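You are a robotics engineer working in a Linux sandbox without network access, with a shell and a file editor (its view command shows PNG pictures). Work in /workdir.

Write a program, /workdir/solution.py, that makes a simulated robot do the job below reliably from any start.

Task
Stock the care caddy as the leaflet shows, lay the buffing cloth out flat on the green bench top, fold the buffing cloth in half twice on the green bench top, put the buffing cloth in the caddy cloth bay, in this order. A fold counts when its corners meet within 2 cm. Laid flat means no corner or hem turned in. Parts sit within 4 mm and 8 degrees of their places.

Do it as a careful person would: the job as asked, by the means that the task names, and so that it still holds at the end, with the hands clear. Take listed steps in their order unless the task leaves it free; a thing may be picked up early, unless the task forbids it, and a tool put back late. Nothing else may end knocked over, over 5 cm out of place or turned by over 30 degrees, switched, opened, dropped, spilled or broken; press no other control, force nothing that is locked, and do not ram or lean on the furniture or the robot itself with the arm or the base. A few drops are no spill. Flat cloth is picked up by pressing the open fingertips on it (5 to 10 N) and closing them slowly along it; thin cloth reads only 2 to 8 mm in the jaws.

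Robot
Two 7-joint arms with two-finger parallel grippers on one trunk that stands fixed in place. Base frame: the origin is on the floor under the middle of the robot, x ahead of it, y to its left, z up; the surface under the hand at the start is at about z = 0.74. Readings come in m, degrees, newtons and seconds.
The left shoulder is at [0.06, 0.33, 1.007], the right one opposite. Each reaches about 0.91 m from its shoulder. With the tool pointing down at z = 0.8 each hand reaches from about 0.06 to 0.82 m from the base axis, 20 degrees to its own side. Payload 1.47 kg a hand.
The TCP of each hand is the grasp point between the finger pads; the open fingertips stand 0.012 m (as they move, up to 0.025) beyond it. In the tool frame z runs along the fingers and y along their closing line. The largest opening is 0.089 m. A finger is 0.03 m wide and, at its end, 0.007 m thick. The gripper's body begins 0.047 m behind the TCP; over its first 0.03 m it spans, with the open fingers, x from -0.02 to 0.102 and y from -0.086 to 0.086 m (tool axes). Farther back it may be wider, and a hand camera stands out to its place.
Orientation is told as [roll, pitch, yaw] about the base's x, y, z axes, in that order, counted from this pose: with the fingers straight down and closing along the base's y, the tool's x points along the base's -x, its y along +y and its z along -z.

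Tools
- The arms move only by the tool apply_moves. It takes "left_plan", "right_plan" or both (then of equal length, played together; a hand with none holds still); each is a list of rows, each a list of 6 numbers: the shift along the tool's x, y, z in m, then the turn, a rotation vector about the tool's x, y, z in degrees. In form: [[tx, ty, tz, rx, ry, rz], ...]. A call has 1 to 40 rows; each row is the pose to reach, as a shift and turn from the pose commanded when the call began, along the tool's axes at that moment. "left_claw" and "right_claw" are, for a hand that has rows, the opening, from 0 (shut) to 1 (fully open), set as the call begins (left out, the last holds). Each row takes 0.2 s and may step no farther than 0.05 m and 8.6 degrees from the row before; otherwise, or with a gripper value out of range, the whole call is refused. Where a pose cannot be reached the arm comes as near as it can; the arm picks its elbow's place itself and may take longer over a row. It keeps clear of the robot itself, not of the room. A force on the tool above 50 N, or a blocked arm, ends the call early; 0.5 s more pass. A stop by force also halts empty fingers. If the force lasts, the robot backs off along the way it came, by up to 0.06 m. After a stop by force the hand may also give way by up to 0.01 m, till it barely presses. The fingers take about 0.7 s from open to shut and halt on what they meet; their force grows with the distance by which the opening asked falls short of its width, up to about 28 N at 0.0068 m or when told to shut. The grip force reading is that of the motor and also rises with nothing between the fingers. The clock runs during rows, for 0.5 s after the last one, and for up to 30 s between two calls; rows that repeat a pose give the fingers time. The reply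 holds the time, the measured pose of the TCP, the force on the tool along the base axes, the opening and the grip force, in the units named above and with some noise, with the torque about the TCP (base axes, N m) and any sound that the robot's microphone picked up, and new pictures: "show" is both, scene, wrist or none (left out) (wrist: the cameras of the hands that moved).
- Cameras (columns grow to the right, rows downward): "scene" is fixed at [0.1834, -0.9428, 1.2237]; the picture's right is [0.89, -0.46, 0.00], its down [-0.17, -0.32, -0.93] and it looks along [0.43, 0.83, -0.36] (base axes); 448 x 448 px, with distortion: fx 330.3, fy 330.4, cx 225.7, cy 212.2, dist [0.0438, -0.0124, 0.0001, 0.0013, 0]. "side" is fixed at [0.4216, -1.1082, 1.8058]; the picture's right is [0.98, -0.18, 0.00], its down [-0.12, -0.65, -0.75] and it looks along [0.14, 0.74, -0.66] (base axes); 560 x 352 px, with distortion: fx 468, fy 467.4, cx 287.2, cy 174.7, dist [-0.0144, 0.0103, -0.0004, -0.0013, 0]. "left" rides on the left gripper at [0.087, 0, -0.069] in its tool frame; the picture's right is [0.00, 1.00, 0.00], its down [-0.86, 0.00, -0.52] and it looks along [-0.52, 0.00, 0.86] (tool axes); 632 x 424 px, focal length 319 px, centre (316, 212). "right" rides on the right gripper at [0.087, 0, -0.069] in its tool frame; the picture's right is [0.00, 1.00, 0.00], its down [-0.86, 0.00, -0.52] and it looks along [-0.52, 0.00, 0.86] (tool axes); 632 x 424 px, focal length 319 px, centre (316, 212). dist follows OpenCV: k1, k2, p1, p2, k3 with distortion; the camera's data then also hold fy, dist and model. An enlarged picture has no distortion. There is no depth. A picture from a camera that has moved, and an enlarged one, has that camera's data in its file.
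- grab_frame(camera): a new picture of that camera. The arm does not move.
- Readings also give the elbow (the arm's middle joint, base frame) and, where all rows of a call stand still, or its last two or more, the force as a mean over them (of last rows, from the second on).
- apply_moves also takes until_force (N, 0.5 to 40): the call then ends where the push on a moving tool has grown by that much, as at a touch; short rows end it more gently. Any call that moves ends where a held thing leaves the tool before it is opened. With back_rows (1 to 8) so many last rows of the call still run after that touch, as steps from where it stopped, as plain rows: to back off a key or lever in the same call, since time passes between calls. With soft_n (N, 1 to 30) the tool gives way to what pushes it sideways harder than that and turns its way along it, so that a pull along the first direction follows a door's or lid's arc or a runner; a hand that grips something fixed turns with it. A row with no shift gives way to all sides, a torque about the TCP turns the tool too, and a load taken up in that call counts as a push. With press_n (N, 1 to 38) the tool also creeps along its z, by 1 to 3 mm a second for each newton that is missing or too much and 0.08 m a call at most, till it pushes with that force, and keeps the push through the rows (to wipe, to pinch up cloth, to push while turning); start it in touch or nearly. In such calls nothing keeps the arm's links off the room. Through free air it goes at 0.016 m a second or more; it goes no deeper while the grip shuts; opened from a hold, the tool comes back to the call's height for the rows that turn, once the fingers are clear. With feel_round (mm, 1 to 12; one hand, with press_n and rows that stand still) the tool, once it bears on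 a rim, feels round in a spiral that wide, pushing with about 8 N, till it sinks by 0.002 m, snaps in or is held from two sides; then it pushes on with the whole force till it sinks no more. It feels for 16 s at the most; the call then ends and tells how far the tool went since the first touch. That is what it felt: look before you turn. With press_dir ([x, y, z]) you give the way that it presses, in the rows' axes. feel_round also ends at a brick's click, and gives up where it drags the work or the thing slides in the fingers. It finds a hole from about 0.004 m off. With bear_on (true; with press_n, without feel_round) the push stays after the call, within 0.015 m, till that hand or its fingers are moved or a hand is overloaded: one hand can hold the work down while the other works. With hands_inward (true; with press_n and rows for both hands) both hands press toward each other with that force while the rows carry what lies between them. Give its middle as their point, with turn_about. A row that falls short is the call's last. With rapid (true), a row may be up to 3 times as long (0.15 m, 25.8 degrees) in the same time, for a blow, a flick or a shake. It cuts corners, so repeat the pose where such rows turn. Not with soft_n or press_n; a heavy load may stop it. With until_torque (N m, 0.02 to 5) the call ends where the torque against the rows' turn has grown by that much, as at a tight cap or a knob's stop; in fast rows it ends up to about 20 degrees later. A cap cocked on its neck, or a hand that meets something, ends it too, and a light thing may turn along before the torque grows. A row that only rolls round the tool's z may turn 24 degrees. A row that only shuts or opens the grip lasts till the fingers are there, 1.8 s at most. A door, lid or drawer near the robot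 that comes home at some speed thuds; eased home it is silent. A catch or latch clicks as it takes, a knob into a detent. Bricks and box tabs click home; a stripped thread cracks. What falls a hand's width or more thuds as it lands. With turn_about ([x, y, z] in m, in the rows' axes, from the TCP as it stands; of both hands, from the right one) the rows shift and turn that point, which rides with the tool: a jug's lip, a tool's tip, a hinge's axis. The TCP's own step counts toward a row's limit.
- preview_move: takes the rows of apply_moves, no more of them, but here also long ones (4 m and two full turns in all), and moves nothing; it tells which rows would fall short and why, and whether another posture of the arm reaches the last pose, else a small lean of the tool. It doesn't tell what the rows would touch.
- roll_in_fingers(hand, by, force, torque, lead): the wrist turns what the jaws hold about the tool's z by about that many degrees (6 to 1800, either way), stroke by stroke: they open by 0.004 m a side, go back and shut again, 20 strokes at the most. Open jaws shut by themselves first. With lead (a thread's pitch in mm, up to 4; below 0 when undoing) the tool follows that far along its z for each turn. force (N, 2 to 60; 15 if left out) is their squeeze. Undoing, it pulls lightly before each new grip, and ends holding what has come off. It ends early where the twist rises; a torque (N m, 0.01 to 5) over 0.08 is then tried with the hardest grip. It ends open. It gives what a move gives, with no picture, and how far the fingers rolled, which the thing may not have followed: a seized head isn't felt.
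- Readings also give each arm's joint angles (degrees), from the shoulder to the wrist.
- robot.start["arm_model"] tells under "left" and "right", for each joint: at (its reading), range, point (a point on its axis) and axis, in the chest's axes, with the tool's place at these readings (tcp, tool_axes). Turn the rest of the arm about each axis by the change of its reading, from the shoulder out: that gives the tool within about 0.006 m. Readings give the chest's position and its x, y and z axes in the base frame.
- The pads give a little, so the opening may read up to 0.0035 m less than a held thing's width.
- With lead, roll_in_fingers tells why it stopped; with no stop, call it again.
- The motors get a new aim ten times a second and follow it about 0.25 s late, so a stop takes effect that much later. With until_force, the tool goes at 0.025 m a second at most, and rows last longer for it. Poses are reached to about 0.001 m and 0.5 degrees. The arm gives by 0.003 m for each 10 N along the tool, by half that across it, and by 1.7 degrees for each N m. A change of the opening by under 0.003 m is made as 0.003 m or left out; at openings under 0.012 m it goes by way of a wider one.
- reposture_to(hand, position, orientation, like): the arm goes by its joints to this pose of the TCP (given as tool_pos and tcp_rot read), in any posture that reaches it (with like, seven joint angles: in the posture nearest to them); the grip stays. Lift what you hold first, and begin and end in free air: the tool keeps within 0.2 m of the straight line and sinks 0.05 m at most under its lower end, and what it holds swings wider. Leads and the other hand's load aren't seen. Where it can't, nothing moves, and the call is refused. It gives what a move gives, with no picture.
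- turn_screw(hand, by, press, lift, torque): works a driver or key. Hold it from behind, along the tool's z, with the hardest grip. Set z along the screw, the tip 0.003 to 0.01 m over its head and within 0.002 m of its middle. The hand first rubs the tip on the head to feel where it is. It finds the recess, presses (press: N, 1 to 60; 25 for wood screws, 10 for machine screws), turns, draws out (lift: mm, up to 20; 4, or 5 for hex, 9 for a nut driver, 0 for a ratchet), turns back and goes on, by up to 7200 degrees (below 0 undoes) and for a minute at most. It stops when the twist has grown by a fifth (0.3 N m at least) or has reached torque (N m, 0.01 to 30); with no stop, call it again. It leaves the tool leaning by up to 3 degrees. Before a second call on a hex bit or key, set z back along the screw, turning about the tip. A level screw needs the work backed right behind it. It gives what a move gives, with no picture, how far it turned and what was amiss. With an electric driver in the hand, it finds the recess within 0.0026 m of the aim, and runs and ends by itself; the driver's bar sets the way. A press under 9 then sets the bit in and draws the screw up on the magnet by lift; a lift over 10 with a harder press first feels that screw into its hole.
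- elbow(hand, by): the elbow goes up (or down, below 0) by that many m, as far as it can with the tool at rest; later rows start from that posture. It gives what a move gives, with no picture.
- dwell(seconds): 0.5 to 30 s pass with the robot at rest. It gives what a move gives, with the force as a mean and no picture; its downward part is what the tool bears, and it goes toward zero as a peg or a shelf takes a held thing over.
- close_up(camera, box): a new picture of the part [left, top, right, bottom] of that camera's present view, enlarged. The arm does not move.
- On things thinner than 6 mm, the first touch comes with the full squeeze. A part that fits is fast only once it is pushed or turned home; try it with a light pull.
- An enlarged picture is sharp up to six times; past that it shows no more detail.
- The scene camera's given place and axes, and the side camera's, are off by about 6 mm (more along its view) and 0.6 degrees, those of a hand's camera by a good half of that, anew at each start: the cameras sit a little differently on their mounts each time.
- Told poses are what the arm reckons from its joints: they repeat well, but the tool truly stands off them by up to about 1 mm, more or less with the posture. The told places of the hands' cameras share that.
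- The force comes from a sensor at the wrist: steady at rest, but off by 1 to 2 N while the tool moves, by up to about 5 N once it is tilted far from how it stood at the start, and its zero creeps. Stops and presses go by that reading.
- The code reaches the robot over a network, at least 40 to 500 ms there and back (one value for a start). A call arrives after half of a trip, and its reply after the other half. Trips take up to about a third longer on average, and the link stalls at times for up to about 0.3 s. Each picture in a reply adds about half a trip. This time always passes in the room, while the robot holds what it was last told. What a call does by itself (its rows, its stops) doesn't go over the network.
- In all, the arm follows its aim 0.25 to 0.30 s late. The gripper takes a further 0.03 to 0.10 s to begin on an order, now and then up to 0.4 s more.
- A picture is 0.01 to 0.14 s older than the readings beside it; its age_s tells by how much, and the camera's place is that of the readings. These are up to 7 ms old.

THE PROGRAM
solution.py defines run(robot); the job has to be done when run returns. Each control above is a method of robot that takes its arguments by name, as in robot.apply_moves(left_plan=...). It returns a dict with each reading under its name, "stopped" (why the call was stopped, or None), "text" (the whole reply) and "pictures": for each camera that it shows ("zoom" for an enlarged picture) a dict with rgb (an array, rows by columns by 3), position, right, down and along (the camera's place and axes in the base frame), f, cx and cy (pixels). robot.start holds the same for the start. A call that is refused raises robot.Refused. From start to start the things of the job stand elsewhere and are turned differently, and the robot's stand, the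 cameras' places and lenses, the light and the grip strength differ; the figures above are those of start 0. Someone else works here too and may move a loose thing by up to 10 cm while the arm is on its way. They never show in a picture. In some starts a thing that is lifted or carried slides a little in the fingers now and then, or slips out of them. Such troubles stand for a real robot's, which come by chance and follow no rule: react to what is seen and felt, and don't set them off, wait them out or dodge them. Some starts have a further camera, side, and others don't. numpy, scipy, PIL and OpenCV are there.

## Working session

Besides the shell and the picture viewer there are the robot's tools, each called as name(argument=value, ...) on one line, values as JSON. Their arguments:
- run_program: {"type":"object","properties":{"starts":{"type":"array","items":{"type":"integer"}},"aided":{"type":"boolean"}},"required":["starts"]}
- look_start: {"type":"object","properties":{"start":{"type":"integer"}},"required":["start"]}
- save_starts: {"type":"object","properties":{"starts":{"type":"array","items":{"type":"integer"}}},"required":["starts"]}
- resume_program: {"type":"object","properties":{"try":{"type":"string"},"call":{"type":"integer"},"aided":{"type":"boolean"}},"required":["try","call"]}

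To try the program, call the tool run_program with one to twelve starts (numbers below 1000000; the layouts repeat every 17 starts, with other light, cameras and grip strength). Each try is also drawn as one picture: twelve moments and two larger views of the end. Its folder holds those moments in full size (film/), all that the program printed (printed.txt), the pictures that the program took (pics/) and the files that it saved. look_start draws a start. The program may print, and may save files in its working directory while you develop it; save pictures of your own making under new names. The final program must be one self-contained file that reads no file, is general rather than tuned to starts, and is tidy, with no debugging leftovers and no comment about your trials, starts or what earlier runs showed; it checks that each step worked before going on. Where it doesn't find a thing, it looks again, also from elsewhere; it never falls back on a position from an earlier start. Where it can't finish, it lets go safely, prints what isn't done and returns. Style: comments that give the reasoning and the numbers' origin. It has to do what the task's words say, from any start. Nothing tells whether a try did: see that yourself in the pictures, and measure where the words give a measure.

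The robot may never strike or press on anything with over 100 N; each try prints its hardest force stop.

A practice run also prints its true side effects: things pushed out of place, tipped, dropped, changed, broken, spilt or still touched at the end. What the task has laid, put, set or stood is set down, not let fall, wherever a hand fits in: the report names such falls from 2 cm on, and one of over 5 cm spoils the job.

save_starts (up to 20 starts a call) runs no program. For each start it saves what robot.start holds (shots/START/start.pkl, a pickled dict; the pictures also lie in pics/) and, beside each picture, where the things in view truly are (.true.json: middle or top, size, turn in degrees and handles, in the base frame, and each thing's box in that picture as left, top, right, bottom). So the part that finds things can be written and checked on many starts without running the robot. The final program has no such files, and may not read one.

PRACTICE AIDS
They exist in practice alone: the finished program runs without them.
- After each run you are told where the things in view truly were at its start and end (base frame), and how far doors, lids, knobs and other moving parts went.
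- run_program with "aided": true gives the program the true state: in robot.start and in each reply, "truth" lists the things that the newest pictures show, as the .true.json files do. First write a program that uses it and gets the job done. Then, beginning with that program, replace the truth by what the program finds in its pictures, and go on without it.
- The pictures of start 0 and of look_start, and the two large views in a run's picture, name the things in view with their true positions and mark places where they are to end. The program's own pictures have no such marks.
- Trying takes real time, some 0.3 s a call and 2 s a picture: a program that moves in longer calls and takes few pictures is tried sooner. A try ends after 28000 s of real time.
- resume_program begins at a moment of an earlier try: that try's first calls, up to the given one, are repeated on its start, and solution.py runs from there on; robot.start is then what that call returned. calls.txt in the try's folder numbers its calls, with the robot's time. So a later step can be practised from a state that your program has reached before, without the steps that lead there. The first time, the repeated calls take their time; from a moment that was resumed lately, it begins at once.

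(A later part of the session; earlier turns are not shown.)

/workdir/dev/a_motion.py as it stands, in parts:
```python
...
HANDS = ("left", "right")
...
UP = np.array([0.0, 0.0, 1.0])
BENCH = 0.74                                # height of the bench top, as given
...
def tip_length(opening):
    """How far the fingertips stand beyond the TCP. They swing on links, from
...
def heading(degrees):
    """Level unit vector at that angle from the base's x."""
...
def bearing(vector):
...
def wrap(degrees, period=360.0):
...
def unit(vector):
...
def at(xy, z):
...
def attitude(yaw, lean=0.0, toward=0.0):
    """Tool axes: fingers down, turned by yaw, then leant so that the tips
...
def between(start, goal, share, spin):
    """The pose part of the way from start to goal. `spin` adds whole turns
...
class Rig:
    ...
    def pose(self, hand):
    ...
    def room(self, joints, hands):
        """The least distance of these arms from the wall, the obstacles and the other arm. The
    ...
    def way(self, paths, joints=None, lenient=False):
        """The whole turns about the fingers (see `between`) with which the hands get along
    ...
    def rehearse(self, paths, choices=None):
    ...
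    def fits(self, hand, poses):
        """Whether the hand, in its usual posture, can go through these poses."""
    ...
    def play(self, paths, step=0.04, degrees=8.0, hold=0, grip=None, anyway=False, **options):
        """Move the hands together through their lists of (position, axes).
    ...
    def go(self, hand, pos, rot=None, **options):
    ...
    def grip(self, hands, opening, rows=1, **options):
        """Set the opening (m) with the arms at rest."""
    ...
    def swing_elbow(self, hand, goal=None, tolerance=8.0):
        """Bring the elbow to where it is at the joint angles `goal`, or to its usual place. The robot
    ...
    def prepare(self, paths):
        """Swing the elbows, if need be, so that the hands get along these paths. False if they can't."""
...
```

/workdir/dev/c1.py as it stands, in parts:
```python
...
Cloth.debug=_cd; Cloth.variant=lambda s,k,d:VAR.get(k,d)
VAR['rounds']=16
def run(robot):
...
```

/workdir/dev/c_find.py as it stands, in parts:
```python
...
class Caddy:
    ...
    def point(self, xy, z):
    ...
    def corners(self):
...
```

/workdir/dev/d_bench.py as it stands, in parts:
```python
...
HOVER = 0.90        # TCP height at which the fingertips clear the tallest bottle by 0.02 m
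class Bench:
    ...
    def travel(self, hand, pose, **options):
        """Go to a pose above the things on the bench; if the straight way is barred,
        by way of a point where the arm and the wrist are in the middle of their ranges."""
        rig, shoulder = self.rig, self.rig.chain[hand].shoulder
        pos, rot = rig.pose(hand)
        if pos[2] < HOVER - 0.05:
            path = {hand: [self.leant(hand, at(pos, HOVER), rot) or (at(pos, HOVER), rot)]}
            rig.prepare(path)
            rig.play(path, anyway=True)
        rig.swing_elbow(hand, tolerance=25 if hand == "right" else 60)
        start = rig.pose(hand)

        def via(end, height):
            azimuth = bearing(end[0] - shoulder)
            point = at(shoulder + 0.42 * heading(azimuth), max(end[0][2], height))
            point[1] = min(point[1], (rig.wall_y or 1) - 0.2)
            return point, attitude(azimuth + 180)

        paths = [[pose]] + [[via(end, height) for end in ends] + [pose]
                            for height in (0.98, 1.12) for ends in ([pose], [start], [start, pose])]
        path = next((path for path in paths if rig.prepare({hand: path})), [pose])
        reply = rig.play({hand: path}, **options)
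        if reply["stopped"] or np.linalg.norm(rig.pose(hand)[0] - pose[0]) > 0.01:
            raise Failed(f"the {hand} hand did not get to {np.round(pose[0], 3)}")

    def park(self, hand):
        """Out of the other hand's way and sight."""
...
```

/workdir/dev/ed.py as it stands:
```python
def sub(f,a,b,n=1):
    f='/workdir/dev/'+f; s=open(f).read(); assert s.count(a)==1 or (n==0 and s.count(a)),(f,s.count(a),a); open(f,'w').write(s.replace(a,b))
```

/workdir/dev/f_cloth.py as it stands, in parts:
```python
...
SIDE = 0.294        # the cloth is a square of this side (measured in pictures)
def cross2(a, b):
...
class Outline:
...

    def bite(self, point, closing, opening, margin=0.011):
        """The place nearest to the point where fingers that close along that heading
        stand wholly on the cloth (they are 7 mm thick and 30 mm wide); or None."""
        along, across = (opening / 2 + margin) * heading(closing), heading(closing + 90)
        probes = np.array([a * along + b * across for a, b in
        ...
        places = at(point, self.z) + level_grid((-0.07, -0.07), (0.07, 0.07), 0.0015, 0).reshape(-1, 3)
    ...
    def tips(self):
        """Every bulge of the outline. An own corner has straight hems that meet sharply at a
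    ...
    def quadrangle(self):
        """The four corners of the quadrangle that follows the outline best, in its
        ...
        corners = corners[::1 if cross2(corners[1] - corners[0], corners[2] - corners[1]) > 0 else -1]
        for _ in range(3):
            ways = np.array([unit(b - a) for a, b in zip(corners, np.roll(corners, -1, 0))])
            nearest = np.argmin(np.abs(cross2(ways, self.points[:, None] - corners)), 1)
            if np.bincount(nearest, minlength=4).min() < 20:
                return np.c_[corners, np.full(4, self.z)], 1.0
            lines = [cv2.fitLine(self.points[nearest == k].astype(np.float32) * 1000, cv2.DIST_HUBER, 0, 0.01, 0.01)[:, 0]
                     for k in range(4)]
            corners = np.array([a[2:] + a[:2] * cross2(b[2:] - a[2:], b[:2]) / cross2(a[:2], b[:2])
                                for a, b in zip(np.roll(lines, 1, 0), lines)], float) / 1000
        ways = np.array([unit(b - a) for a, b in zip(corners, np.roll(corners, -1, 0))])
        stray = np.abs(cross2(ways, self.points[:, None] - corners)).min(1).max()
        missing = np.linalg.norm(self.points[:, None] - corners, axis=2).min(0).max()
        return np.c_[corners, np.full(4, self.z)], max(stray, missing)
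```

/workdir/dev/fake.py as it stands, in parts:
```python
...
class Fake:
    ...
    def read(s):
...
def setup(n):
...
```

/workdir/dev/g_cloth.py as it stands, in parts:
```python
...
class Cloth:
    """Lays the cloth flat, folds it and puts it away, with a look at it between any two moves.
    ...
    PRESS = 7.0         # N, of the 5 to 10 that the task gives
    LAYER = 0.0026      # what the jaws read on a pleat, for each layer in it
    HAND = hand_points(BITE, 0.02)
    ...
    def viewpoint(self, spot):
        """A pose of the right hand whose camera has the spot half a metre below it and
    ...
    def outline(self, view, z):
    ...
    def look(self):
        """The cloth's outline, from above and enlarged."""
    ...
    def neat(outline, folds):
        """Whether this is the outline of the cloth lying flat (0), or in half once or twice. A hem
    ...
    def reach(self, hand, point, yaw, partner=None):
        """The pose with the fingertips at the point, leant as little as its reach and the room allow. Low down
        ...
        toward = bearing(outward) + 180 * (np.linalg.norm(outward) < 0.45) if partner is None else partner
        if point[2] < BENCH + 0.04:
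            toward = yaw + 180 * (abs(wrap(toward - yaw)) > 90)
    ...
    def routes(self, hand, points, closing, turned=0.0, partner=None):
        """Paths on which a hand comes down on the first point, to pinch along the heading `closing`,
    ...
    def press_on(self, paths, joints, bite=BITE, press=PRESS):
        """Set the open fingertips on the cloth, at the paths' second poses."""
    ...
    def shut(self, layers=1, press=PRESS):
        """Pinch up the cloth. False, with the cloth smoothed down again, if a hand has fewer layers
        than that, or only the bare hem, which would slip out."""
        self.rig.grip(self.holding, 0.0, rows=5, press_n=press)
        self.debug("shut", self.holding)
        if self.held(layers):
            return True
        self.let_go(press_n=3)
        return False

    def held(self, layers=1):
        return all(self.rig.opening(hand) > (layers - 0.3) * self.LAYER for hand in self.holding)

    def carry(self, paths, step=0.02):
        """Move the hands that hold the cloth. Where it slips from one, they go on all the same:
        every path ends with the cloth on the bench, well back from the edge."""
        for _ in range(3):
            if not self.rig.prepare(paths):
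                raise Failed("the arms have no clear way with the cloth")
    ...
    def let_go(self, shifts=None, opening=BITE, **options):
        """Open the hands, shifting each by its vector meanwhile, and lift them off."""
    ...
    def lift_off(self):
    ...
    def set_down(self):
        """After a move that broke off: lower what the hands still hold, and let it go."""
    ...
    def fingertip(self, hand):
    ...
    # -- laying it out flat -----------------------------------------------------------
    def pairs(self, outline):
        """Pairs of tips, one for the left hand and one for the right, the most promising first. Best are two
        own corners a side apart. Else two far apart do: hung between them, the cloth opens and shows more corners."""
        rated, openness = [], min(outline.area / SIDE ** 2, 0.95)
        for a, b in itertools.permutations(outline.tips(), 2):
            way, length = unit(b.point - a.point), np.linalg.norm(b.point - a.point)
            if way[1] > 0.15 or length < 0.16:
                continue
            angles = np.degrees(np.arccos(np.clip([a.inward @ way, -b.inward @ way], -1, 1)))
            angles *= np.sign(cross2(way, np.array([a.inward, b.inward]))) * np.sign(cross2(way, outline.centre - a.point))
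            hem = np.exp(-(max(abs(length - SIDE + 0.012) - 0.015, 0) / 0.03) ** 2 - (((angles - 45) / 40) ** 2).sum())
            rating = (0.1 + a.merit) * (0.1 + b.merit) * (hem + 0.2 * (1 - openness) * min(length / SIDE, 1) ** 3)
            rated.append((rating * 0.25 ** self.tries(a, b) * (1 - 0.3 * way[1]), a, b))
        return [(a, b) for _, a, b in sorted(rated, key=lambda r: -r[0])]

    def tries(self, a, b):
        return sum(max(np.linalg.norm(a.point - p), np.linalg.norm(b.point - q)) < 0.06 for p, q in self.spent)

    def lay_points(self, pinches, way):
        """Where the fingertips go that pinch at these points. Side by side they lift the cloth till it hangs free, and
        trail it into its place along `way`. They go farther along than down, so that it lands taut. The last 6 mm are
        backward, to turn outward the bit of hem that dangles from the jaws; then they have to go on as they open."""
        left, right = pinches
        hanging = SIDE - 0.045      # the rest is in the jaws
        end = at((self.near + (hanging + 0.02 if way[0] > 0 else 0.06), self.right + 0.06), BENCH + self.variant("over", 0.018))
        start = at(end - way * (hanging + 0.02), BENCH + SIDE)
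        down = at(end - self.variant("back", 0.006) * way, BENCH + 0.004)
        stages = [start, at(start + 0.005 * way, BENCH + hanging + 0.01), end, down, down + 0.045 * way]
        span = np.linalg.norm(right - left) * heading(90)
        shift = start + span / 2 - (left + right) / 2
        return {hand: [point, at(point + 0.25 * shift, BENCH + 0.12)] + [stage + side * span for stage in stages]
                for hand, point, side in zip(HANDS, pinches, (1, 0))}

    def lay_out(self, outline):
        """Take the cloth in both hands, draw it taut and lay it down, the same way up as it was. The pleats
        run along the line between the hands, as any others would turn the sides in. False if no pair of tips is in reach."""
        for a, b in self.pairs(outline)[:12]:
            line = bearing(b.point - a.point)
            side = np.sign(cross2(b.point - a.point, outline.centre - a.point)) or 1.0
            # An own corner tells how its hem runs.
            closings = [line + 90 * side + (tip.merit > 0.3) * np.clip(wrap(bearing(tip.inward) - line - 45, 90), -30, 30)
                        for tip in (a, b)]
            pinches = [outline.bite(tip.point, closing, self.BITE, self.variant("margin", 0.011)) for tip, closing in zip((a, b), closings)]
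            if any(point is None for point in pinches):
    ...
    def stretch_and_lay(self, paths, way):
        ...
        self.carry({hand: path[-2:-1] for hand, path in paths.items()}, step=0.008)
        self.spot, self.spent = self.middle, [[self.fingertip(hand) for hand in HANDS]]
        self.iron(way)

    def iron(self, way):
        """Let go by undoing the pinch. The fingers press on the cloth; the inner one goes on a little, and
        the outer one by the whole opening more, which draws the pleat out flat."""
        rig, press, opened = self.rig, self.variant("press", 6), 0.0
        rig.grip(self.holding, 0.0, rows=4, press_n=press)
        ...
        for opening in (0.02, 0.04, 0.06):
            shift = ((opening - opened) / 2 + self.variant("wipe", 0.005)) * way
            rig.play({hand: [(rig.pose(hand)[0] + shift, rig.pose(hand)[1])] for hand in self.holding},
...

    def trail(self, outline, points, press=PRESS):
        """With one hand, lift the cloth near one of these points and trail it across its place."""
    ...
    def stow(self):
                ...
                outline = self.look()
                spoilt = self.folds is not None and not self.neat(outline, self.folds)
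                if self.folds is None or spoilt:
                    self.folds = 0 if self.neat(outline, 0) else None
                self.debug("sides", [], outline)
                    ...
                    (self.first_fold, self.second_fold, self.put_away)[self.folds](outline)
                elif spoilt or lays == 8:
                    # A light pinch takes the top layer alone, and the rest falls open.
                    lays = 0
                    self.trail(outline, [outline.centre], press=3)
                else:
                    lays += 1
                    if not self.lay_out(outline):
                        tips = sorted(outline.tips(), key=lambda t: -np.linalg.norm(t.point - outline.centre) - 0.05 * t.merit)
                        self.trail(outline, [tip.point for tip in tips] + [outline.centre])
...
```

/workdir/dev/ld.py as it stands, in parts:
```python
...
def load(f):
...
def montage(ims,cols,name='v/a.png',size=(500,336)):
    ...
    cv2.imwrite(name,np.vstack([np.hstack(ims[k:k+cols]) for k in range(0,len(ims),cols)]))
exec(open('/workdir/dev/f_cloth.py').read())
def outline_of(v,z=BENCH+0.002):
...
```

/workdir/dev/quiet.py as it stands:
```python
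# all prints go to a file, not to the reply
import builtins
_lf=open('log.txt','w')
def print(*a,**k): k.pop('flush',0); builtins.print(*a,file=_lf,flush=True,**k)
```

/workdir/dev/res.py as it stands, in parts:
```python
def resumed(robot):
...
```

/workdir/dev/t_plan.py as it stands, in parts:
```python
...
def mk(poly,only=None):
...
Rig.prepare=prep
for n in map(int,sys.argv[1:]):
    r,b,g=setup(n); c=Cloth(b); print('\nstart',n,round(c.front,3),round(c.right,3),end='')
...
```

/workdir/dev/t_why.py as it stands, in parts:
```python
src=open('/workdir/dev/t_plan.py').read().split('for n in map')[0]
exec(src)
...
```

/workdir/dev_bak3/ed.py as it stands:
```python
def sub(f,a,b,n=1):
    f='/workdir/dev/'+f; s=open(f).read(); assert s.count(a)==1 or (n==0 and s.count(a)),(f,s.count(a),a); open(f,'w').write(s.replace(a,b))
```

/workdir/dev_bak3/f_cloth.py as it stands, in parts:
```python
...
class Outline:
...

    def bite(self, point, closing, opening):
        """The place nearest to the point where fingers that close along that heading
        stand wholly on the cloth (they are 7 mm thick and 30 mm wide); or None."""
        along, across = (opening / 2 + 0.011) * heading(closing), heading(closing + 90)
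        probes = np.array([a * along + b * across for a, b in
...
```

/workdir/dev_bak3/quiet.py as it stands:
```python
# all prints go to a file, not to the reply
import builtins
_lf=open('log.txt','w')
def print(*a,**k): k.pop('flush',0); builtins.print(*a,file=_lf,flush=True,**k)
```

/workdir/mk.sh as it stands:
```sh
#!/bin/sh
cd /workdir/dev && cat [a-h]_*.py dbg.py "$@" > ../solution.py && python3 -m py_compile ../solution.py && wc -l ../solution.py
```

```bash
cd /workdir; python3 - <<'E'
exec(open('/workdir/dev/ed.py').read())
sub('g_cloth.py','''        trail it into its place along `way`. They go farther along than down, so that it lands taut. The last 6 mm are
        backward, to turn outward the bit of hem that dangles from the jaws; then they have to go on as they open."""''',
'''        trail it into its place along `way`. They go farther along than down, so that it lands taut, but the last bit is
        straight down: the hem that dangles from the jaws must not be dragged under. Then they have to go on as they open."""''')
sub('g_cloth.py','BENCH + self.variant("over", 0.018))','BENCH + 0.018)')
sub('g_cloth.py','''        down = at(end - self.variant("back", 0.006) * way, BENCH + 0.004)
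''','''        down = at(end, BENCH + 0.004)
''')
sub('g_cloth.py',', self.variant("margin", 0.011))',')')
sub('f_cloth.py','def bite(self, point, closing, opening, margin=0.011):','def bite(self, point, closing, opening):')
sub('f_cloth.py','(opening / 2 + margin) * heading','(opening / 2 + 0.011) * heading')
sub('g_cloth.py','''        self.spot, self.spent = self.middle, [[self.fingertip(hand) for hand in HANDS]]
        self.iron(way)
''','''        self.iron(way)
        self.spot, self.spent = self.middle, [[self.fingertip(hand) + 0.02 * way for hand in HANDS]]
''')
sub('g_cloth.py','''            hem = np.exp(-(max(abs(length - SIDE + 0.012) - 0.015, 0) / 0.03) ** 2 - (((angles - 45) / 40) ** 2).sum())
            rating = (0.1 + a.merit) * (0.1 + b.merit) * (hem + 0.2 * (1 - openness) * min(length / SIDE, 1) ** 3)
            rated.append((rating * 0.25 ** self.tries(a, b) * (1 - 0.3 * way[1]), a, b))
''','''            across = cross2(way, outline.points - a.point[:2])
            beyond = min(across.max(), -across.min())       # a hem has all of the cloth on one side
            hem = np.exp(-(max(abs(length - 0.28) - 0.02, 0) / 0.03) ** 2 - (((angles - 45) / 40) ** 2).sum() - (beyond / 0.05) ** 2)
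            rating = (0.1 + a.merit) * (0.1 + b.merit) * (hem + 0.3 * (1 - openness) ** 2 * min(length / SIDE, 1) ** 3)
            rated.append((rating * 0.4 ** self.tries(a, b) * (1 - 0.3 * way[1]), a, b))
''')
sub('g_cloth.py','''                elif spoilt or lays == 8:
                    # A light pinch takes the top layer alone, and the rest falls open.
                    lays = 0
                    self.trail(outline, [outline.centre], press=3)
                else:
                    lays += 1
                    if not self.lay_out(outline):
''','''                else:
                    # Where two hands get nowhere, one hand stirs it up for them.
                    lays = lays + 1 if outline.area < 0.6 * SIDE ** 2 else 0
                    if lays % 5 == 4 or not self.lay_out(outline):
''')
sub('g_cloth.py','''                spoilt = self.folds is not None and not self.neat(outline, self.folds)
                if self.folds is None or spoilt:
''','''                if self.folds is None or not self.neat(outline, self.folds):
''')
sub('d_bench.py','''        rig.swing_elbow(hand, tolerance=25 if hand == "right" else 60)
        start = rig.pose(hand)

        def via''','''
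        def via''')
sub('d_bench.py','''        paths = [[pose]] + [[via(end, height) for end in ends] + [pose]
                            for height in (0.98, 1.12) for ends in ([pose], [start], [start, pose])]
        path = next((path for path in paths if rig.prepare({hand: path})), [pose])
        reply = rig.play({hand: path}, **options)
''','''        for _ in range(3):
            rig.swing_elbow(hand, tolerance=25 if hand == "right" else 60)
            start = rig.pose(hand)
            paths = [[pose]] + [[via(end, height) for end in ends] + [pose]
                                for height in (0.98, 1.12) for ends in ([pose], [start], [start, pose])]
            path = next((path for path in paths if rig.prepare({hand: path})), None)
            if path is not None or not rig.fits(hand, [pose]):
                break
            # Boxed in at the edge of its range: toward that middle there is always more room.
            print("   BOXED", hand)
            middle = via(start, 1.02)[0], attitude(bearing(-start[1][:, 0]))
            rig.go(hand, *between(start, middle, 0.5, 0)[:2], step=0.015, degrees=4, anyway=True)
        reply = rig.play({hand: path or [pose]}, **options)
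''')
E
sed -n '/def stow(self)/,$p' dev/g_cloth.py; sed -n '/C=\[m/,$p' dev/t_plan.py
```

```text
    def stow(self):
        """Each look decides the next move. A fold that came out untidy is opened and laid flat again."""
        lays = 0
        for _ in range(self.variant("rounds", 40)):
            try:
                outline = self.look()
                if self.folds is None or not self.neat(outline, self.folds):
                    self.folds = 0 if self.neat(outline, 0) else None
                self.debug("sides", [], outline)
                if self.folds == 2 and self.in_bay(outline):
                    return
                if self.folds is not None:
                    lays = 0
                    (self.first_fold, self.second_fold, self.put_away)[self.folds](outline)
                else:
                    # Where two hands get nowhere, one hand stirs it up for them.
                    lays = lays + 1 if outline.area < 0.6 * SIDE ** 2 else 0
                    if lays % 5 == 4 or not self.lay_out(outline):
                        tips = sorted(outline.tips(), key=lambda t: -np.linalg.norm(t.point - outline.centre) - 0.05 * t.merit)
                        self.trail(outline, [tip.point for tip in tips] + [outline.centre])
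            except Failed as trouble:
                print(f"With the cloth: {trouble}.")
                self.set_down()
        raise Failed("the cloth is not folded and in its bay")
    C=[m+(-S,S,0),m+(-S,-S,0),m+(S,-S,0),m+(S,S,0)]
    for nm,only in (('near',(0,1)),('far',(2,3)),('left',(0,3)),('right',(1,2))): step(nm,lambda:c.lay_out(mk(C,only)))
    step('fold1',lambda:c.first_fold(mk(C)))
    step('fold2',lambda:c.second_fold(mk([m+(0,S,0),m+(0,-S,0),C[2],C[3]])))
    c.spine=heading(90) if c.spine is None else c.spine; c.spot=m
    step('bay',lambda:c.put_away(mk([m,m+(0,-S,0),C[2],m+(S,0,0)])))
```

```bash
cd /workdir; (python3 dev/t_plan.py 0 10 > /tmp/a.txt 2>&1 & python3 dev/t_plan.py 15 12 > /tmp/b.txt 2>&1; wait); cut -c1-200 /tmp/a.txt /tmp/b.txt
```

```text
start 0 0.278 -0.036
  heap view [-0.01 -0.  ] -> False cpu0.7 sim2 rep0
  trail view [-0.01 -0.  ]   l:yaw180 ln0 sw-46 -> None cpu0.5 sim26 rep2
  near view [-0.01 -0.  ]  [-0.001 -0.    -0.   ]   r:yaw270 ln0 sw0 l:yaw270 ln0 sw-54 span0.28 -> True cpu1.2 sim38 rep2
  far view [-0.01 -0.  ]  [0.001 0.    0.   ]   r:yaw270 ln0 sw1 l:yaw270 ln0 sw-46 span0.28 -> True cpu1.2 sim40 rep2
  left view [-0.01 -0.  ] -> False cpu1.5 sim10 rep1
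  right view [-0.01 -0.  ] -> False cpu0.8 sim1 rep0
  fold1 view [-0.01 -0.  ]   r:yaw270 ln0 sw-0 l:yaw270 ln0 sw-43 -> None cpu0.5 sim22 rep1
  fold2 view [-0.01 -0.  ]   l:yaw180 ln0 sw-33 -> None cpu0.6 sim32 rep2
  bay view [-0.01 -0.  ]   r:yaw180 ln0 sw3 -> None cpu0.4 sim32 rep0
start 10 0.428 -0.036
  heap view [-0.1  0. ] -> False cpu1.2 sim3 rep0
  trail view [-0.1  0. ]   l:yaw180 ln0 sw-35 -> None cpu0.6 sim23 rep0
  near view [-0.01 -0.  ]  [-0.001 -0.    -0.   ]   r:yaw270 ln0 sw-0 l:yaw270 ln0 sw-31 span0.28 -> True cpu2.2 sim43 rep4
  far view [-0.01 -0.  ] -> False cpu1.9 sim8 rep0
  left view [-0.01 -0.  ] -> False cpu1.9 sim1 rep0
  right view [-0.01 -0.  ] -> False cpu2.6 sim1 rep0
  fold1 view [-0.01 -0.  ]   r:yaw270 ln0 sw-1 l:yaw270 ln0 sw-32 -> None cpu0.5 sim26 rep3
  fold2 view [-0.01  0.  ]   l:yaw180 ln0 sw-30 -> None cpu0.6 sim35 rep3
  bay view [-0.01 -0.  ]   r:yaw180 ln20 sw7 -> None cpu0.8 sim41 rep4

start 15 0.228 0.014
  heap view [-0.01 -0.  ] -> False cpu0.4 sim3 rep0
  trail view [-0.01 -0.  ]   l:yaw180 ln0 sw-36 -> None cpu0.4 sim24 rep1
  near view [-0.01 -0.  ]  [-0.001 -0.    -0.   ]   r:yaw270 ln0 sw-1 l:yaw270 ln0 sw-54 span0.28 -> True cpu1.2 sim38 rep2
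  far view [-0.01 -0.  ] -> False cpu0.3 sim8 rep0
  left view [-0.01 -0.  ] -> False cpu1.3 sim1 rep0
  right view [-0.01 -0.  ] -> False cpu0.9 sim1 rep0
  fold1 view [-0.01 -0.  ]   r:yaw270 ln0 sw-0 l:yaw270 ln0 sw-33 -> None cpu0.5 sim20 rep0
  fold2 view [-0.01 -0.  ]   l:yaw180 ln0 sw-33 -> None cpu0.6 sim34 rep3
  bay view [-0.01 -0.  ]   r:yaw180 ln0 sw0 -> None cpu0.5 sim41 rep4
start 12 0.278 0.164
  heap view [-0.01 -0.16] -> False cpu1.6 sim2 rep0
  trail view [-0.01 -0.16]   l:yaw180 ln0 sw-46 -> None cpu1.4 sim24 rep1
  near view [-0.01 -0.08]  [-0.001 -0.    -0.   ]   r:yaw270 ln0 sw-0 l:yaw270 ln0 sw-37 span0.29 -> True cpu1.7 sim38 rep2
  far view [-0.01 -0.08] -> False cpu1.2 sim8 rep0
  left view [-0.01 -0.08] -> False cpu1.9 sim1 rep0
  right view [-0.01 -0.08] -> False cpu2.5 sim1 rep0
  fold1 view [-0.01 -0.08]   r:yaw270 ln0 sw1 l:yaw270 ln0 sw-43 -> None cpu0.9 sim22 rep1
  fold2 view [-0.09 -0.12]   l:yaw180 ln0 sw-46 -> None cpu0.8 sim30 rep1
  bay view [-0.01 -0.08]   l:yaw180 ln0 sw-33 -> None cpu1.8 sim40 rep4
```

```bash
cd /workdir; python3 - <<'E'
exec(open('/workdir/dev/ed.py').read())
sub('g_cloth.py','''    def trail(self''','''    def slide(self, outline, goal, by, span=0.08):
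        """Press on the middle of the cloth, slide that to the goal and turn it by so many degrees."""
        self.bench.park("right")
        point = at(outline.centre, BENCH)
        for hand, yaw in itertools.product(HANDS, 180 - by / 2 + np.array([0, 30, -30, 60, -60, 90, -90])):
            stages = [(at(point, HOVER - 0.04), yaw), (point, yaw)]
            stages += [(point + min(1.5 * share, 1) * (goal - point), yaw + share * by) for share in (1 / 3, 2 / 3, 1)]
            path = [(p - tip_length(span) * -UP, attitude(y)) for p, y in stages]
            plan = self.plan({hand: [path]})
            if plan is not None:
                self.press_on(*plan, bite=span, press=self.variant("push", 5))
                depth = self.rig.pose(hand)[0] - path[1][0]
                self.rig.play({hand: [(pos + depth, rot) for pos, rot in path[2:]]}, step=0.015, degrees=self.variant("rate", 6), hold=1, press_n=self.variant("push", 5))
                self.debug("slid", [hand])
                self.lift_off()
                self.spot = goal
                return True
        return False

    def trail(self''')
E
cat > dev/x13.py <<'E'
def show(c):
    o=c.look(); c.debug('sides',[],o); return o
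def run(robot):
    b=resumed(robot); g=b.rig; c=Cloth(b); c.spot=c.middle
    goal=at((c.near+0.15,c.right+0.24),BENCH)
    for by,span in ((90,0.08),(-170,0.08),(90,0.05)):
        o=show(c); print(by,span)
        try: print(c.slide(o,goal,by,span))
        except Failed: print(traceback.format_exc()); c.set_down()
    show(c)
    print('rt',time.time()-g.t0,time.strftime('%X'))
E
./mk.sh quiet.py r1.py c1.py res.py x13.py
```

```text
2380 ../solution.py
```

resume_program(try="023_start4", call=138, aided=true)

```text
start 4: the program ran to its end; ended at 377 s after 49 calls; force stops 0; side effects: none; picture: runs/034_start4/film.png
truly, at the start (base frame, m): guitar polish bottle middle [0.384, -0.277, 0.796], turned -124.0 degrees; lemon oil bottle middle [0.405, 0.113, 0.789], turned 51.0 degrees; fret paste tin middle [0.38, -0.13, 0.753], turned 21.0 degrees; string cleaner stick middle [0.313, -0.243, 0.78], turned 66.0 degrees; fret eraser middle [0.343, -0.404, 0.754], turned 131.0 degrees; dusting brush middle [0.406, 0.041, 0.79], turned -118.0 degrees; buffing cloth middle [0.571, 0.201, 0.761], its own corners [[0.522, 0.175, 0.741], [0.596, 0.086, 0.741], [0.515, 0.154, 0.75], [0.576, 0.353, 0.741]], 25% lying open; green bench top top [0.677, 0.035, 0.74], turned 90.0 degrees; caddy cloth bay top [0.532, -0.136, 0.746], turned 90.0 degrees; care caddy middle [0.532, -0.202, 0.757], turned -90.0 degrees
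truly, at the end (base frame, m): guitar polish bottle middle [0.384, -0.277, 0.796], turned -124.0 degrees; lemon oil bottle middle [0.599, -0.262, 0.797], turned 51.0 degrees; fret paste tin middle [0.38, -0.13, 0.753], turned 21.0 degrees; string cleaner stick middle [0.313, -0.243, 0.78], turned 66.0 degrees; fret eraser middle [0.343, -0.404, 0.754], turned 131.0 degrees; dusting brush middle [0.472, -0.261, 0.798], turned -118.0 degrees; buffing cloth middle [0.454, 0.199, 0.746], its own corners [[0.629, 0.278, 0.741], [0.482, 0.027, 0.742], [0.276, 0.138, 0.742], [0.449, 0.34, 0.741]], 67% lying open; green bench top top [0.677, 0.035, 0.74], turned 90.0 degrees; caddy cloth bay top [0.532, -0.136, 0.746], turned 90.0 degrees
```

```bash
cd /workdir; cut -c1-220 runs/034_start4/log.txt; python3 dev/story.py 034/4
```

```text
#4 t=277 LOOK folds=None open=0.99 whole=True sides [291, 290, 293, 299] stray 9 mid [460, 131] truth [[598, 281, 741], [606, -12, 741], [316, -11, 741], [321, 274, 741]] 0.98 0.754
90 0.08
#11 t=298 slid l[471, 203, 732] yaw225 ln0 sw-47 F[-0.3, -0.4, 5.9] w80.8
True
#17 t=306 LOOK folds=None open=0.87 whole=True sides [228, 282, 306, 299] stray 21 mid [475, 209] truth [[343, 359, 741], [632, 315, 741], [563, 30, 741], [305, 159, 741]] 0.86 0.769
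-170 0.08
#26 t=331 slid l[471, 203, 733] yaw95 ln1 sw-8 F[0.0, -0.5, 4.5] w79.9
True
#35 t=346 LOOK folds=None open=0.67 whole=True sides [244, 211, 293, 224] stray 18 mid [473, 197] truth [[653, 178, 741], [393, 47, 741], [290, 210, 742], [543, 347, 741]] 0.68 0.764
90 0.05
#43 t=366 slid l[471, 204, 740] yaw225 ln0 sw-40 F[0.7, 0.6, 4.3] w50.0
True
#49 t=376 LOOK folds=None open=0.66 whole=True sides [220, 231, 305, 220] stray 21 mid [467, 191] truth [[629, 278, 741], [482, 27, 742], [276, 138, 742], [449, 340, 741]] 0.67 0.766
rt 98.33923268318176 00:03:30
4
```

View /workdir/v/a.png

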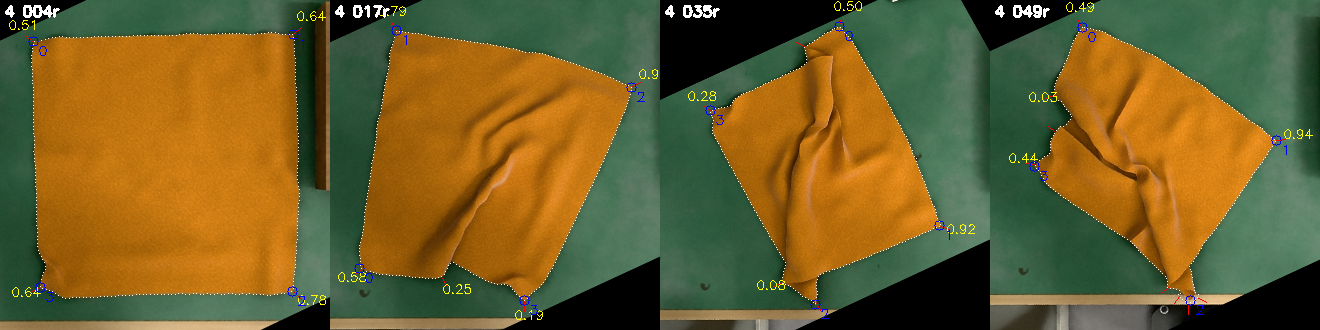

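```bash
cd /workdir; cat > dev/x14.py <<'E'
def show(c):
    o=c.look(); c.debug('sides',[],o); return o
WRIST=('shut',)
def run(robot):
    b=resumed(robot); g=b.rig; c=Cloth(b); c.spot=c.middle; c.folds=1
    o=show(c); q=o.quadrangle()[0]; b.park('right'); c.open=1
    along=unit(max((q[i+1]-q[i]+q[i-2]-q[i-1] for i in (0,1)),key=np.linalg.norm)); m=q.mean(0)
    for k,(press,bite) in enumerate(((2,0.045),(3,0.045),(4,0.045),(5,0.045),(7,0.045),(4,0.035),(7,0.035),(3,0.06))):
        p=at(m+along*(0.1-0.028*k)*np.sign(along[1]),BENCH); cl=bearing(along)+90
        plan=c.plan({'left':c.routes('left',[p],cl)})
        c.press_on(*plan,bite=bite,press=press); g.grip('left',0.0,rows=5,press_n=press); print(press,bite); c.debug('shut',['left'])
        g.grip('left',bite,rows=5,press_n=press); c.lift_off()
    show(c)
    print('rt',time.time()-g.t0,time.strftime('%X'))
E
./mk.sh quiet.py r1.py c1.py res.py x14.py
```

```text
2383 ../solution.py
```

resume_program(try="025_start4", call=165, aided=true)

```text
start 4: the program ran to its end; ended at 487 s after 84 calls; force stops 0; side effects: none; picture: runs/035_start4/film.png
truly, at the start (base frame, m): guitar polish bottle middle [0.384, -0.277, 0.796], turned -124.0 degrees; lemon oil bottle middle [0.405, 0.113, 0.789], turned 51.0 degrees; fret paste tin middle [0.38, -0.13, 0.753], turned 21.0 degrees; string cleaner stick middle [0.313, -0.243, 0.78], turned 66.0 degrees; fret eraser middle [0.343, -0.404, 0.754], turned 131.0 degrees; dusting brush middle [0.406, 0.041, 0.79], turned -118.0 degrees; buffing cloth middle [0.571, 0.201, 0.761], its own corners [[0.522, 0.175, 0.741], [0.596, 0.086, 0.741], [0.515, 0.154, 0.75], [0.576, 0.353, 0.741]], 25% lying open; green bench top top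 [0.677, 0.035, 0.74], turned 90.0 degrees; caddy cloth bay top [0.532, -0.136, 0.746], turned 90.0 degrees; care caddy middle [0.532, -0.202, 0.757], turned -90.0 degrees
truly, at the end (base frame, m): guitar polish bottle middle [0.384, -0.277, 0.796], turned -124.0 degrees; lemon oil bottle middle [0.599, -0.262, 0.797], turned 51.0 degrees; fret paste tin middle [0.38, -0.13, 0.753], turned 21.0 degrees; string cleaner stick middle [0.313, -0.243, 0.78], turned 66.0 degrees; fret eraser middle [0.343, -0.404, 0.754], turned 131.0 degrees; dusting brush middle [0.472, -0.261, 0.798], turned -118.0 degrees; buffing cloth middle [0.462, 0.155, 0.744], its own corners [[0.388, 0.297, 0.746], [0.402, 0.01, 0.741], [0.4, 0.013, 0.742], [0.391, 0.286, 0.745]], 47% lying open; green bench top top [0.677, 0.035, 0.74], turned 90.0 degrees; caddy cloth bay top [0.532, -0.136, 0.746], turned 90.0 degrees
```

```bash
cd /workdir; cut -c1-220 runs/035_start4/log.txt; python3 - <<'E'
exec(open('/workdir/dev/ld.py').read())
ims=[pickle.load(open(f,'rb'))['pic']['rgb'][:,:,::-1] for f in sorted(glob.glob('runs/035_start4/w*.pkl'))]
fs=sorted(glob.glob('runs/035_start4/p*r.pkl')); ims+=[load(f).rgb[:,:,::-1] for f in (fs[1],fs[-1])]
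montage(ims,5,size=(360,240))
E
```

```text
#4 t=325 LOOK folds=1 open=0.50 whole=True sides [148, 296, 148, 295] stray 8 mid [456, 159] truth [[390, 306, 743], [391, 11, 741], [385, 15, 742], [389, 306, 745]] 0.51 0.754
2 0.045
#11 t=346 shut l[455, 259, 742] yaw271 ln0 sw-28 F[0.0, 0.0, 2.1] w2.3
3 0.045
#20 t=366 shut l[456, 232, 746] yaw270 ln0 sw-29 F[0.7, 0.2, 3.0] w6.5
4 0.045
#29 t=382 shut l[457, 203, 743] yaw271 ln0 sw-30 F[0.8, 0.0, 4.0] w10.1
5 0.045
#38 t=397 shut l[458, 176, 743] yaw271 ln0 sw-30 F[-0.3, -0.1, 6.2] w10.4
7 0.045
#47 t=412 shut l[458, 147, 743] yaw271 ln1 sw-29 F[0.6, 0.3, 6.2] w10.4
4 0.035
#56 t=431 shut l[457, 118, 742] yaw271 ln0 sw-30 F[0.3, 0.5, 3.9] w2.0
7 0.035
#65 t=450 shut l[457, 90, 743] yaw271 ln0 sw-30 F[-0.8, -0.5, 6.4] w4.3
3 0.06
#74 t=469 shut l[457, 62, 743] yaw270 ln0 sw-30 F[-0.7, 0.5, 2.8] w3.6
#84 t=486 LOOK folds=1 open=0.47 whole=True sides [146, 290, 130, 296] stray 8 mid [465, 158] truth [[388, 297, 746], [402, 10, 741], [400, 13, 742], [391, 286, 745]] 0.47 0.76
rt 292.0525004863739 00:09:52
```

View /workdir/v/a.png

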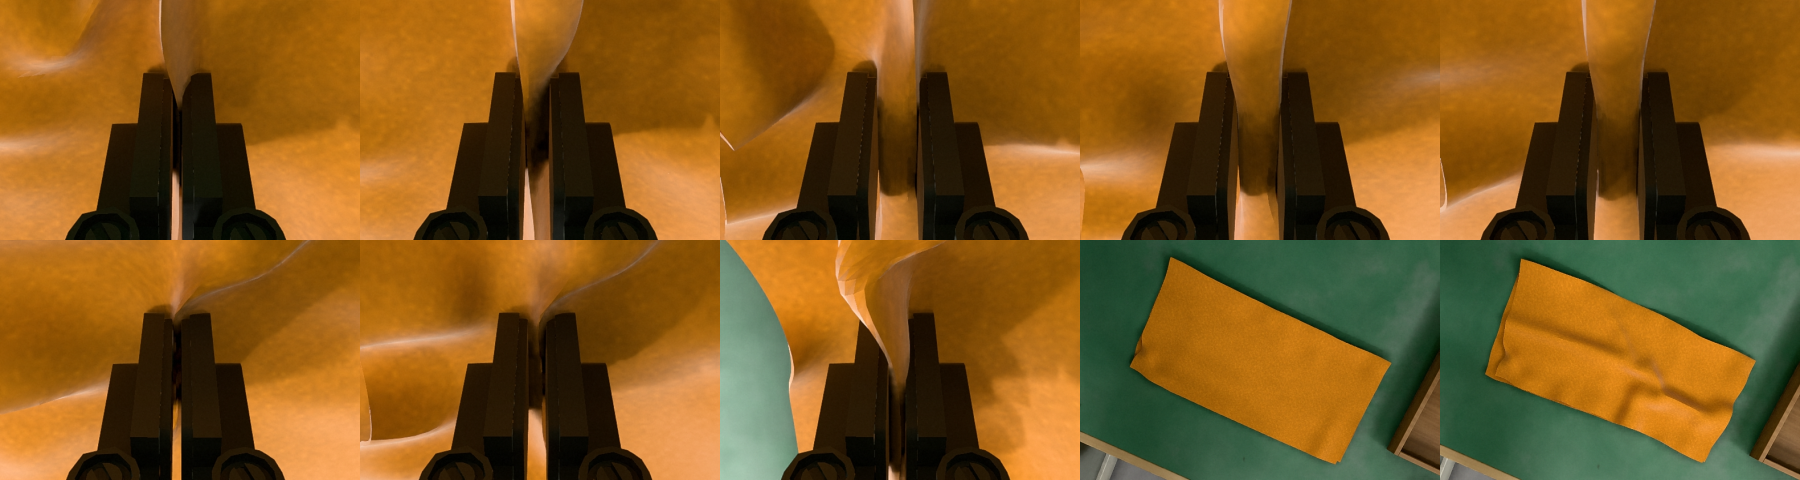

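```bash
cd /workdir; python3 - <<'E'
s=open('dev/g_cloth.py').read()
a=s.index("    def pairs(self"); b=s.index("    def iron(self")
new='''    def pairs(self, outline):
        """Pairs of tips, one for the left hand and one for the right, the most promising first, each with how like a
        whole hem it looks. Else two far apart do: hung between them, the cloth opens and shows more corners."""
        rated, openness = [], min(outline.area / SIDE ** 2, 0.95)
        for a, b in itertools.permutations(outline.tips(), 2):
            way, length = unit(b.point - a.point), np.linalg.norm(b.point - a.point)
            if way[1] > 0.15 or length < 0.16:
                continue
            angles = np.degrees(np.arccos(np.clip([a.inward @ way, -b.inward @ way], -1, 1)))
            angles *= np.sign(cross2(way, np.array([a.inward, b.inward]))) * np.sign(cross2(way, outline.centre - a.point))
            across = cross2(way, outline.points - a.point[:2])
            beyond = min(across.max(), -across.min())       # a hem has all of the cloth on one side
            hem = np.exp(-(max(abs(length - 0.28) - 0.02, 0) / 0.03) ** 2 - (((angles - 45) / 40) ** 2).sum() - (beyond / 0.05) ** 2)
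            rating = (0.1 + a.merit) * (0.1 + b.merit) * (hem + 0.3 * (1 - openness) ** 2 * min(length / SIDE, 1) ** 3)
            rated.append((rating * 0.4 ** self.tries(a, b) * (1 - 0.3 * way[1]), a, b, hem * min(a.merit, b.merit)))
        return [pair for _, *pair in sorted(rated, key=lambda r: -r[0])]

    def tries(self, a, b):
        return sum(max(np.linalg.norm(a.point - p), np.linalg.norm(b.point - q)) < 0.06 for p, q in self.spent)

    def lay_points(self, pinches, way, travel, ironed):
        """Where the fingertips go that pinch at these points. Side by side they lift the cloth till it hangs free, and
        trail it into its place along `way`. They go farther along than down, so that it lands taut, but the last bit is
        straight down: the hem that dangles from the jaws must not be dragged under. Then they go on as they open."""
        left, right = pinches
        hanging = SIDE - 0.045      # the rest is in the jaws
        start = at((self.near + (0 if way[0] > 0 else travel + 0.06), self.right + 0.06), BENCH + SIDE)
        end = start + travel * way
        stages = [start, at(start + 0.005 * way, BENCH + hanging + 0.01)]
        if ironed:
            stages += [at(end, BENCH + 0.018), at(end, BENCH + 0.004), at(end + 0.045 * way, BENCH + 0.004)]
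        else:
            stages += [at(end, BENCH + max(hanging - travel, 0) + 0.035), at(end, BENCH + 0.022), at(end + 0.015 * way, BENCH + 0.022)]
        span = np.linalg.norm(right - left) * heading(90)
        shift = start + span / 2 - (left + right) / 2
        return {hand: [point, at(point + 0.25 * shift, BENCH + 0.12)] + [stage + side * span for stage in stages]
                for hand, point, side in zip(HANDS, pinches, (1, 0))}

    def lay_plan(self, outline, tips, askew, way, travel, ironed):
        """A plan for laying the cloth by these tips, or None. Pleats that run along the line between the hands let
        it hang as a plain sheet; the more they are `askew` to it, the more they turn its sides in."""
        line = bearing(tips[1].point - tips[0].point)
        # An own corner tells how its hem runs.
        twists = [(tip.merit > 0.3) * np.clip(wrap(bearing(tip.inward) - line - 45, 90), -30, 30) for tip in tips]
        closings = [line + np.copysign(90 - askew, wrap(bearing(tip.inward) - line, 180)) + twist for tip, twist in zip(tips, twists)]
        pinches = [outline.bite(tip.point, closing, self.BITE) for tip, closing in zip(tips, closings)]
        if any(point is None for point in pinches):
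            return None
        points = self.lay_points([at(point, BENCH) for point in pinches], way, travel, ironed)
        close = np.linalg.norm(pinches[1] - pinches[0]) < 0.215 and askew == 0      # upright, the wrists need that much
        routes = {}
        for hand, closing, twist, partner in zip(HANDS[::-1], closings[::-1], twists[::-1], (line + 180, line)):
            routes[hand] = self.routes(hand, points[hand], closing, wrap(-90 - line) - twist, partner + twist if close else None)
            if not routes[hand]:
                return None
        return self.plan(routes)

    def lay_out(self, outline):
        """Take the cloth in both hands, draw it taut and lay it down. False if no pair of tips is in reach.

        Held by a whole hem, it is laid the same way up as it was, and that hem is ironed out. Otherwise the hem
        that trails is the one to come out whole, so it is laid away from the robot, with that hem in easy reach."""
        for a, b, whole in self.pairs(outline)[:12]:
            same = heading(0) * -(np.sign(cross2(b.point - a.point, outline.centre - a.point)) or 1.0)
            options = [(0, same, 0.27, True)] * bool(whole > 0.12 and not self.tries(a, b))
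            options += [(askew, heading(0), travel, False) for askew in (0, 45, 90) for travel in (0.25, 0.18)]
            for askew, way, travel, ironed in options:
                plan = self.lay_plan(outline, (a, b), askew, way, travel, ironed)
                if plan is not None:
                    self.debug("chose", [], a.point, b.point, (a.merit, b.merit, whole), (askew / 1e3, way[0] / 1e3, travel, ironed / 1e3))
                    # Where it lies double, a light pinch may get the top layer alone, and the rest falls open.
                    doubled = outline.area < 0.6 * SIDE ** 2
                    self.press_on(*plan, press=self.LIGHT if doubled else self.PRESS)
                    if self.shut(press=self.LIGHT if doubled else self.PRESS):
                        self.stretch_and_lay(plan[0], way, ironed)
                    else:
                        self.spent.append((a.point, b.point))
                    return True
        return False

    def stretch_and_lay(self, paths, way, ironed):
        """Lift the cloth; the left hand draws it taut, as far as the wall lets it; then both lay it down."""
        rig, (pos, rot) = self.rig, paths["left"][3]

        def widened(by):
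            return {"left": [(p + (0, by, 0), r) for p, r in paths["left"][3:]], "right": paths["right"][3:]}

        self.carry({hand: path[2:4] for hand, path in paths.items()}, step=0.03)
        most = min(1.3 * SIDE - (pos[1] - paths["right"][3][0][1]), 0.2)
        most = next((by for by in np.arange(most, 0, -0.02) if rig.rehearse(widened(by), choices=3)), 0.0)
        if most and self.held() and rig.prepare({"left": widened(most)["left"][:1]}):
            rig.go("left", pos + (0, most, 0), rot, step=0.005, until_force=2.0)
        self.debug("stretched", HANDS)
        # Eased by 4 mm, the hem lands straight but not under strain.
        paths = widened(max(rig.pose("left")[0][1] - pos[1] - 0.004, 0))
        self.carry({hand: path[:-2] for hand, path in paths.items()}, step=0.03)
        self.debug("over", HANDS)
        self.carry({hand: path[-2:-1] for hand, path in paths.items()}, step=0.008 if ironed else 0.02)
        if ironed:
            self.iron(way)
        else:
            self.let_go({hand: 0.015 * way for hand in HANDS})
        self.spot, self.spent = self.middle, [[self.fingertip(hand) + 0.02 * way for hand in HANDS]]

'''
s=s[:a]+new+s[b:]
a=s.index("    def slide(self"); b=s.index("    def trail(self")
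s=s[:a]+s[b:]
open('dev/g_cloth.py','w').write(s)
exec(open('/workdir/dev/ed.py').read())
sub('g_cloth.py','''    LAYER = 0.0026 ''','''    LIGHT = 2.5         # N: too little to drag the lower of two layers along
    LAYER = 0.0026 ''')
sub('g_cloth.py','''        self.rig.grip(self.holding, 0.0, rows=5, press_n=press)
        self.debug("shut", self.holding)
        if self.held(layers):
            return True
        self.let_go(press_n=3)
        return False

    def held(self, layers=1):
        return all(self.rig.opening(hand) > (layers - 0.3) * self.LAYER for hand in self.holding)
''','''        self.rig.grip(self.holding, 0.0, rows=5, press_n=press)
        self.debug("shut", self.holding)
        empty = [hand for hand in self.holding if not self.held(layers, [hand])]
        if empty and press == self.LIGHT:
            for opening in (self.BITE, 0.0):
                self.rig.grip(empty, opening, rows=5, press_n=self.PRESS)
            self.debug("shut", self.holding)
        if self.held(layers):
            return True
        self.let_go(press_n=3)
        return False

    def held(self, layers=1, hands=None):
        return all(self.rig.opening(hand) > (layers - 0.3) * self.LAYER for hand in hands or self.holding)
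''')
sub('g_cloth.py','if point[2] < BENCH + 0.04:','if point[2] < BENCH + 0.02:')
sub('g_cloth.py','''        rig, press, opened = self.rig, self.variant("press", 6), 0.0''','''        rig, press, opened = self.rig, 6, 0.0''')
sub('g_cloth.py','self.variant("wipe", 0.005)','0.005')
E
(python3 dev/t_plan.py 0 10 > /tmp/a.txt 2>&1 & python3 dev/t_plan.py 15 12 > /tmp/b.txt 2>&1; wait); cut -c1-200 /tmp/a.txt /tmp/b.txt | grep -v "fold\|bay\|trail"
```

```text
start 0 0.278 -0.036
  heap view [-0.01 -0.  ] -> False cpu2.7 sim2 rep0
  near view [-0.01 -0.  ]  (0.0, np.float64(-0.001), 0.27, 0.001)   r:yaw270 ln0 sw0 l:yaw270 ln0 sw-54 span0.28 -> True cpu1.1 sim38 rep2
  far view [-0.01 -0.  ]  (0.0, np.float64(0.001), 0.27, 0.001)   r:yaw270 ln0 sw1 l:yaw270 ln0 sw-46 span0.28 -> True cpu1.1 sim40 rep2
  left view [-0.01 -0.  ] -> False cpu7.4 sim10 rep1
  right view [-0.01 -0.  ] -> False cpu3.7 sim1 rep0
start 10 0.428 -0.036
  heap view [-0.1  0. ] -> False cpu3.7 sim3 rep0
  near view [-0.01 -0.  ]  (0.0, np.float64(-0.001), 0.27, 0.001)   r:yaw270 ln0 sw-0 l:yaw270 ln0 sw-31 span0.28 -> True cpu1.9 sim43 rep4
  far view [-0.01 -0.  ]  (0.0, np.float64(0.001), 0.25, 0.0)   r:yaw270 ln20 sw-11 l:yaw270 ln0 sw-45 span0.28 -> True cpu3.1 sim40 rep4
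  left view [-0.01 -0.  ] -> False cpu7.0 sim10 rep1
  right view [-0.01 -0.  ] -> False cpu9.9 sim1 rep0

start 15 0.228 0.014
  heap view [-0.01 -0.  ] -> False cpu2.2 sim3 rep0
  near view [-0.01 -0.  ]  (0.0, np.float64(-0.001), 0.27, 0.001)   r:yaw270 ln0 sw-1 l:yaw270 ln0 sw-54 span0.28 -> True cpu1.1 sim38 rep2
  far view [-0.01 -0.  ]  (0.0, np.float64(0.001), 0.25, 0.0)   r:yaw270 ln0 sw-1 l:yaw270 ln0 sw-46 span0.28 -> True cpu1.2 sim36 rep2
  left view [-0.01 -0.  ] -> False cpu7.0 sim8 rep0
  right view [-0.01 -0.  ] -> False cpu4.2 sim1 rep0
start 12 0.278 0.164
  heap view [-0.01 -0.16] -> False cpu4.6 sim2 rep0
  near view [-0.01 -0.08]  (0.0, np.float64(-0.001), 0.27, 0.001)   r:yaw270 ln0 sw-0 l:yaw270 ln0 sw-37 span0.29 -> True cpu1.6 sim38 rep2
  far view [-0.01 -0.08]  (0.0, np.float64(0.001), 0.25, 0.0)   r:yaw270 ln10 sw-3 l:yaw270 ln0 sw-46 span0.28 -> True cpu3.4 sim42 rep5
  left view [-0.01 -0.08] -> False cpu11.2 sim14 rep3
  right view [-0.01 -0.08] -> False cpu9.2 sim1 rep0
```

```bash
cd /workdir; cat > dev/t_h2.py <<'E'
src=open('/workdir/dev/t_plan.py').read(); exec(src[:src.index('for n in map')])
n=int(sys.argv[1]); r,b,g=setup(n); c=Cloth(b); b.travel('right',c.viewpoint(c.spot))
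h=at(r.T['buffing cloth']['centre'],BENCH)
H=[h+(0.03,0.12,0),h+(-0.06,0.02,0),h+(-0.02,-0.1,0),h+(0.06,-0.02,0)]
o=mk(H); print([(t.point,round(t.merit,2)) for t in o.tips()])
_r=Cloth.routes
def routes(s,hand,points,*a):
    x=_r(s,hand,points,*a); print('   ',hand,points[0],np.round([v or 0 for v in a]),len(x),end=''); return x
Cloth.routes=routes
for a,bb,w in c.pairs(o):
    for ask in (0,45,90):
        print('\n',a.point,bb.point,ask,end=''); print(c.lay_plan(o,(a,bb),ask,heading(0),0.18,False) is not None)
E
python3 dev/t_h2.py 0
```

```text
[(array([0.559, 0.322, 0.742]), np.float64(0.12)), (array([0.47 , 0.222, 0.742]), np.float64(0.24)), (array([0.51 , 0.103, 0.742]), np.float64(0.32)), (array([0.589, 0.183, 0.742]), np.float64(0.18))]

 [0.559 0.322 0.742] [0.51  0.103 0.742] 0    right [0.53  0.152 0.74 ] [-163.  -17.  107.] 2    left [0.54  0.254 0.74 ] [-193.   13. -103.] 2False

 [0.559 0.322 0.742] [0.51  0.103 0.742] 45    right [0.527 0.141 0.74 ] [-118.  -17.    0.] 2    left [0.536 0.275 0.74 ] [-148.   13.    0.] 1False

 [0.559 0.322 0.742] [0.51  0.103 0.742] 90    right [0.51  0.149 0.74 ] [-73. -17.   0.] 1    left [0.549 0.279 0.74 ] [-103.   13.    0.] 1False
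```

```bash
cd /workdir; sed -i "s/VAR\['rounds'\]=16/VAR['rounds']=18/" dev/c1.py; ./mk.sh quiet.py r1.py c1.py
```

```text
2368 ../solution.py
```

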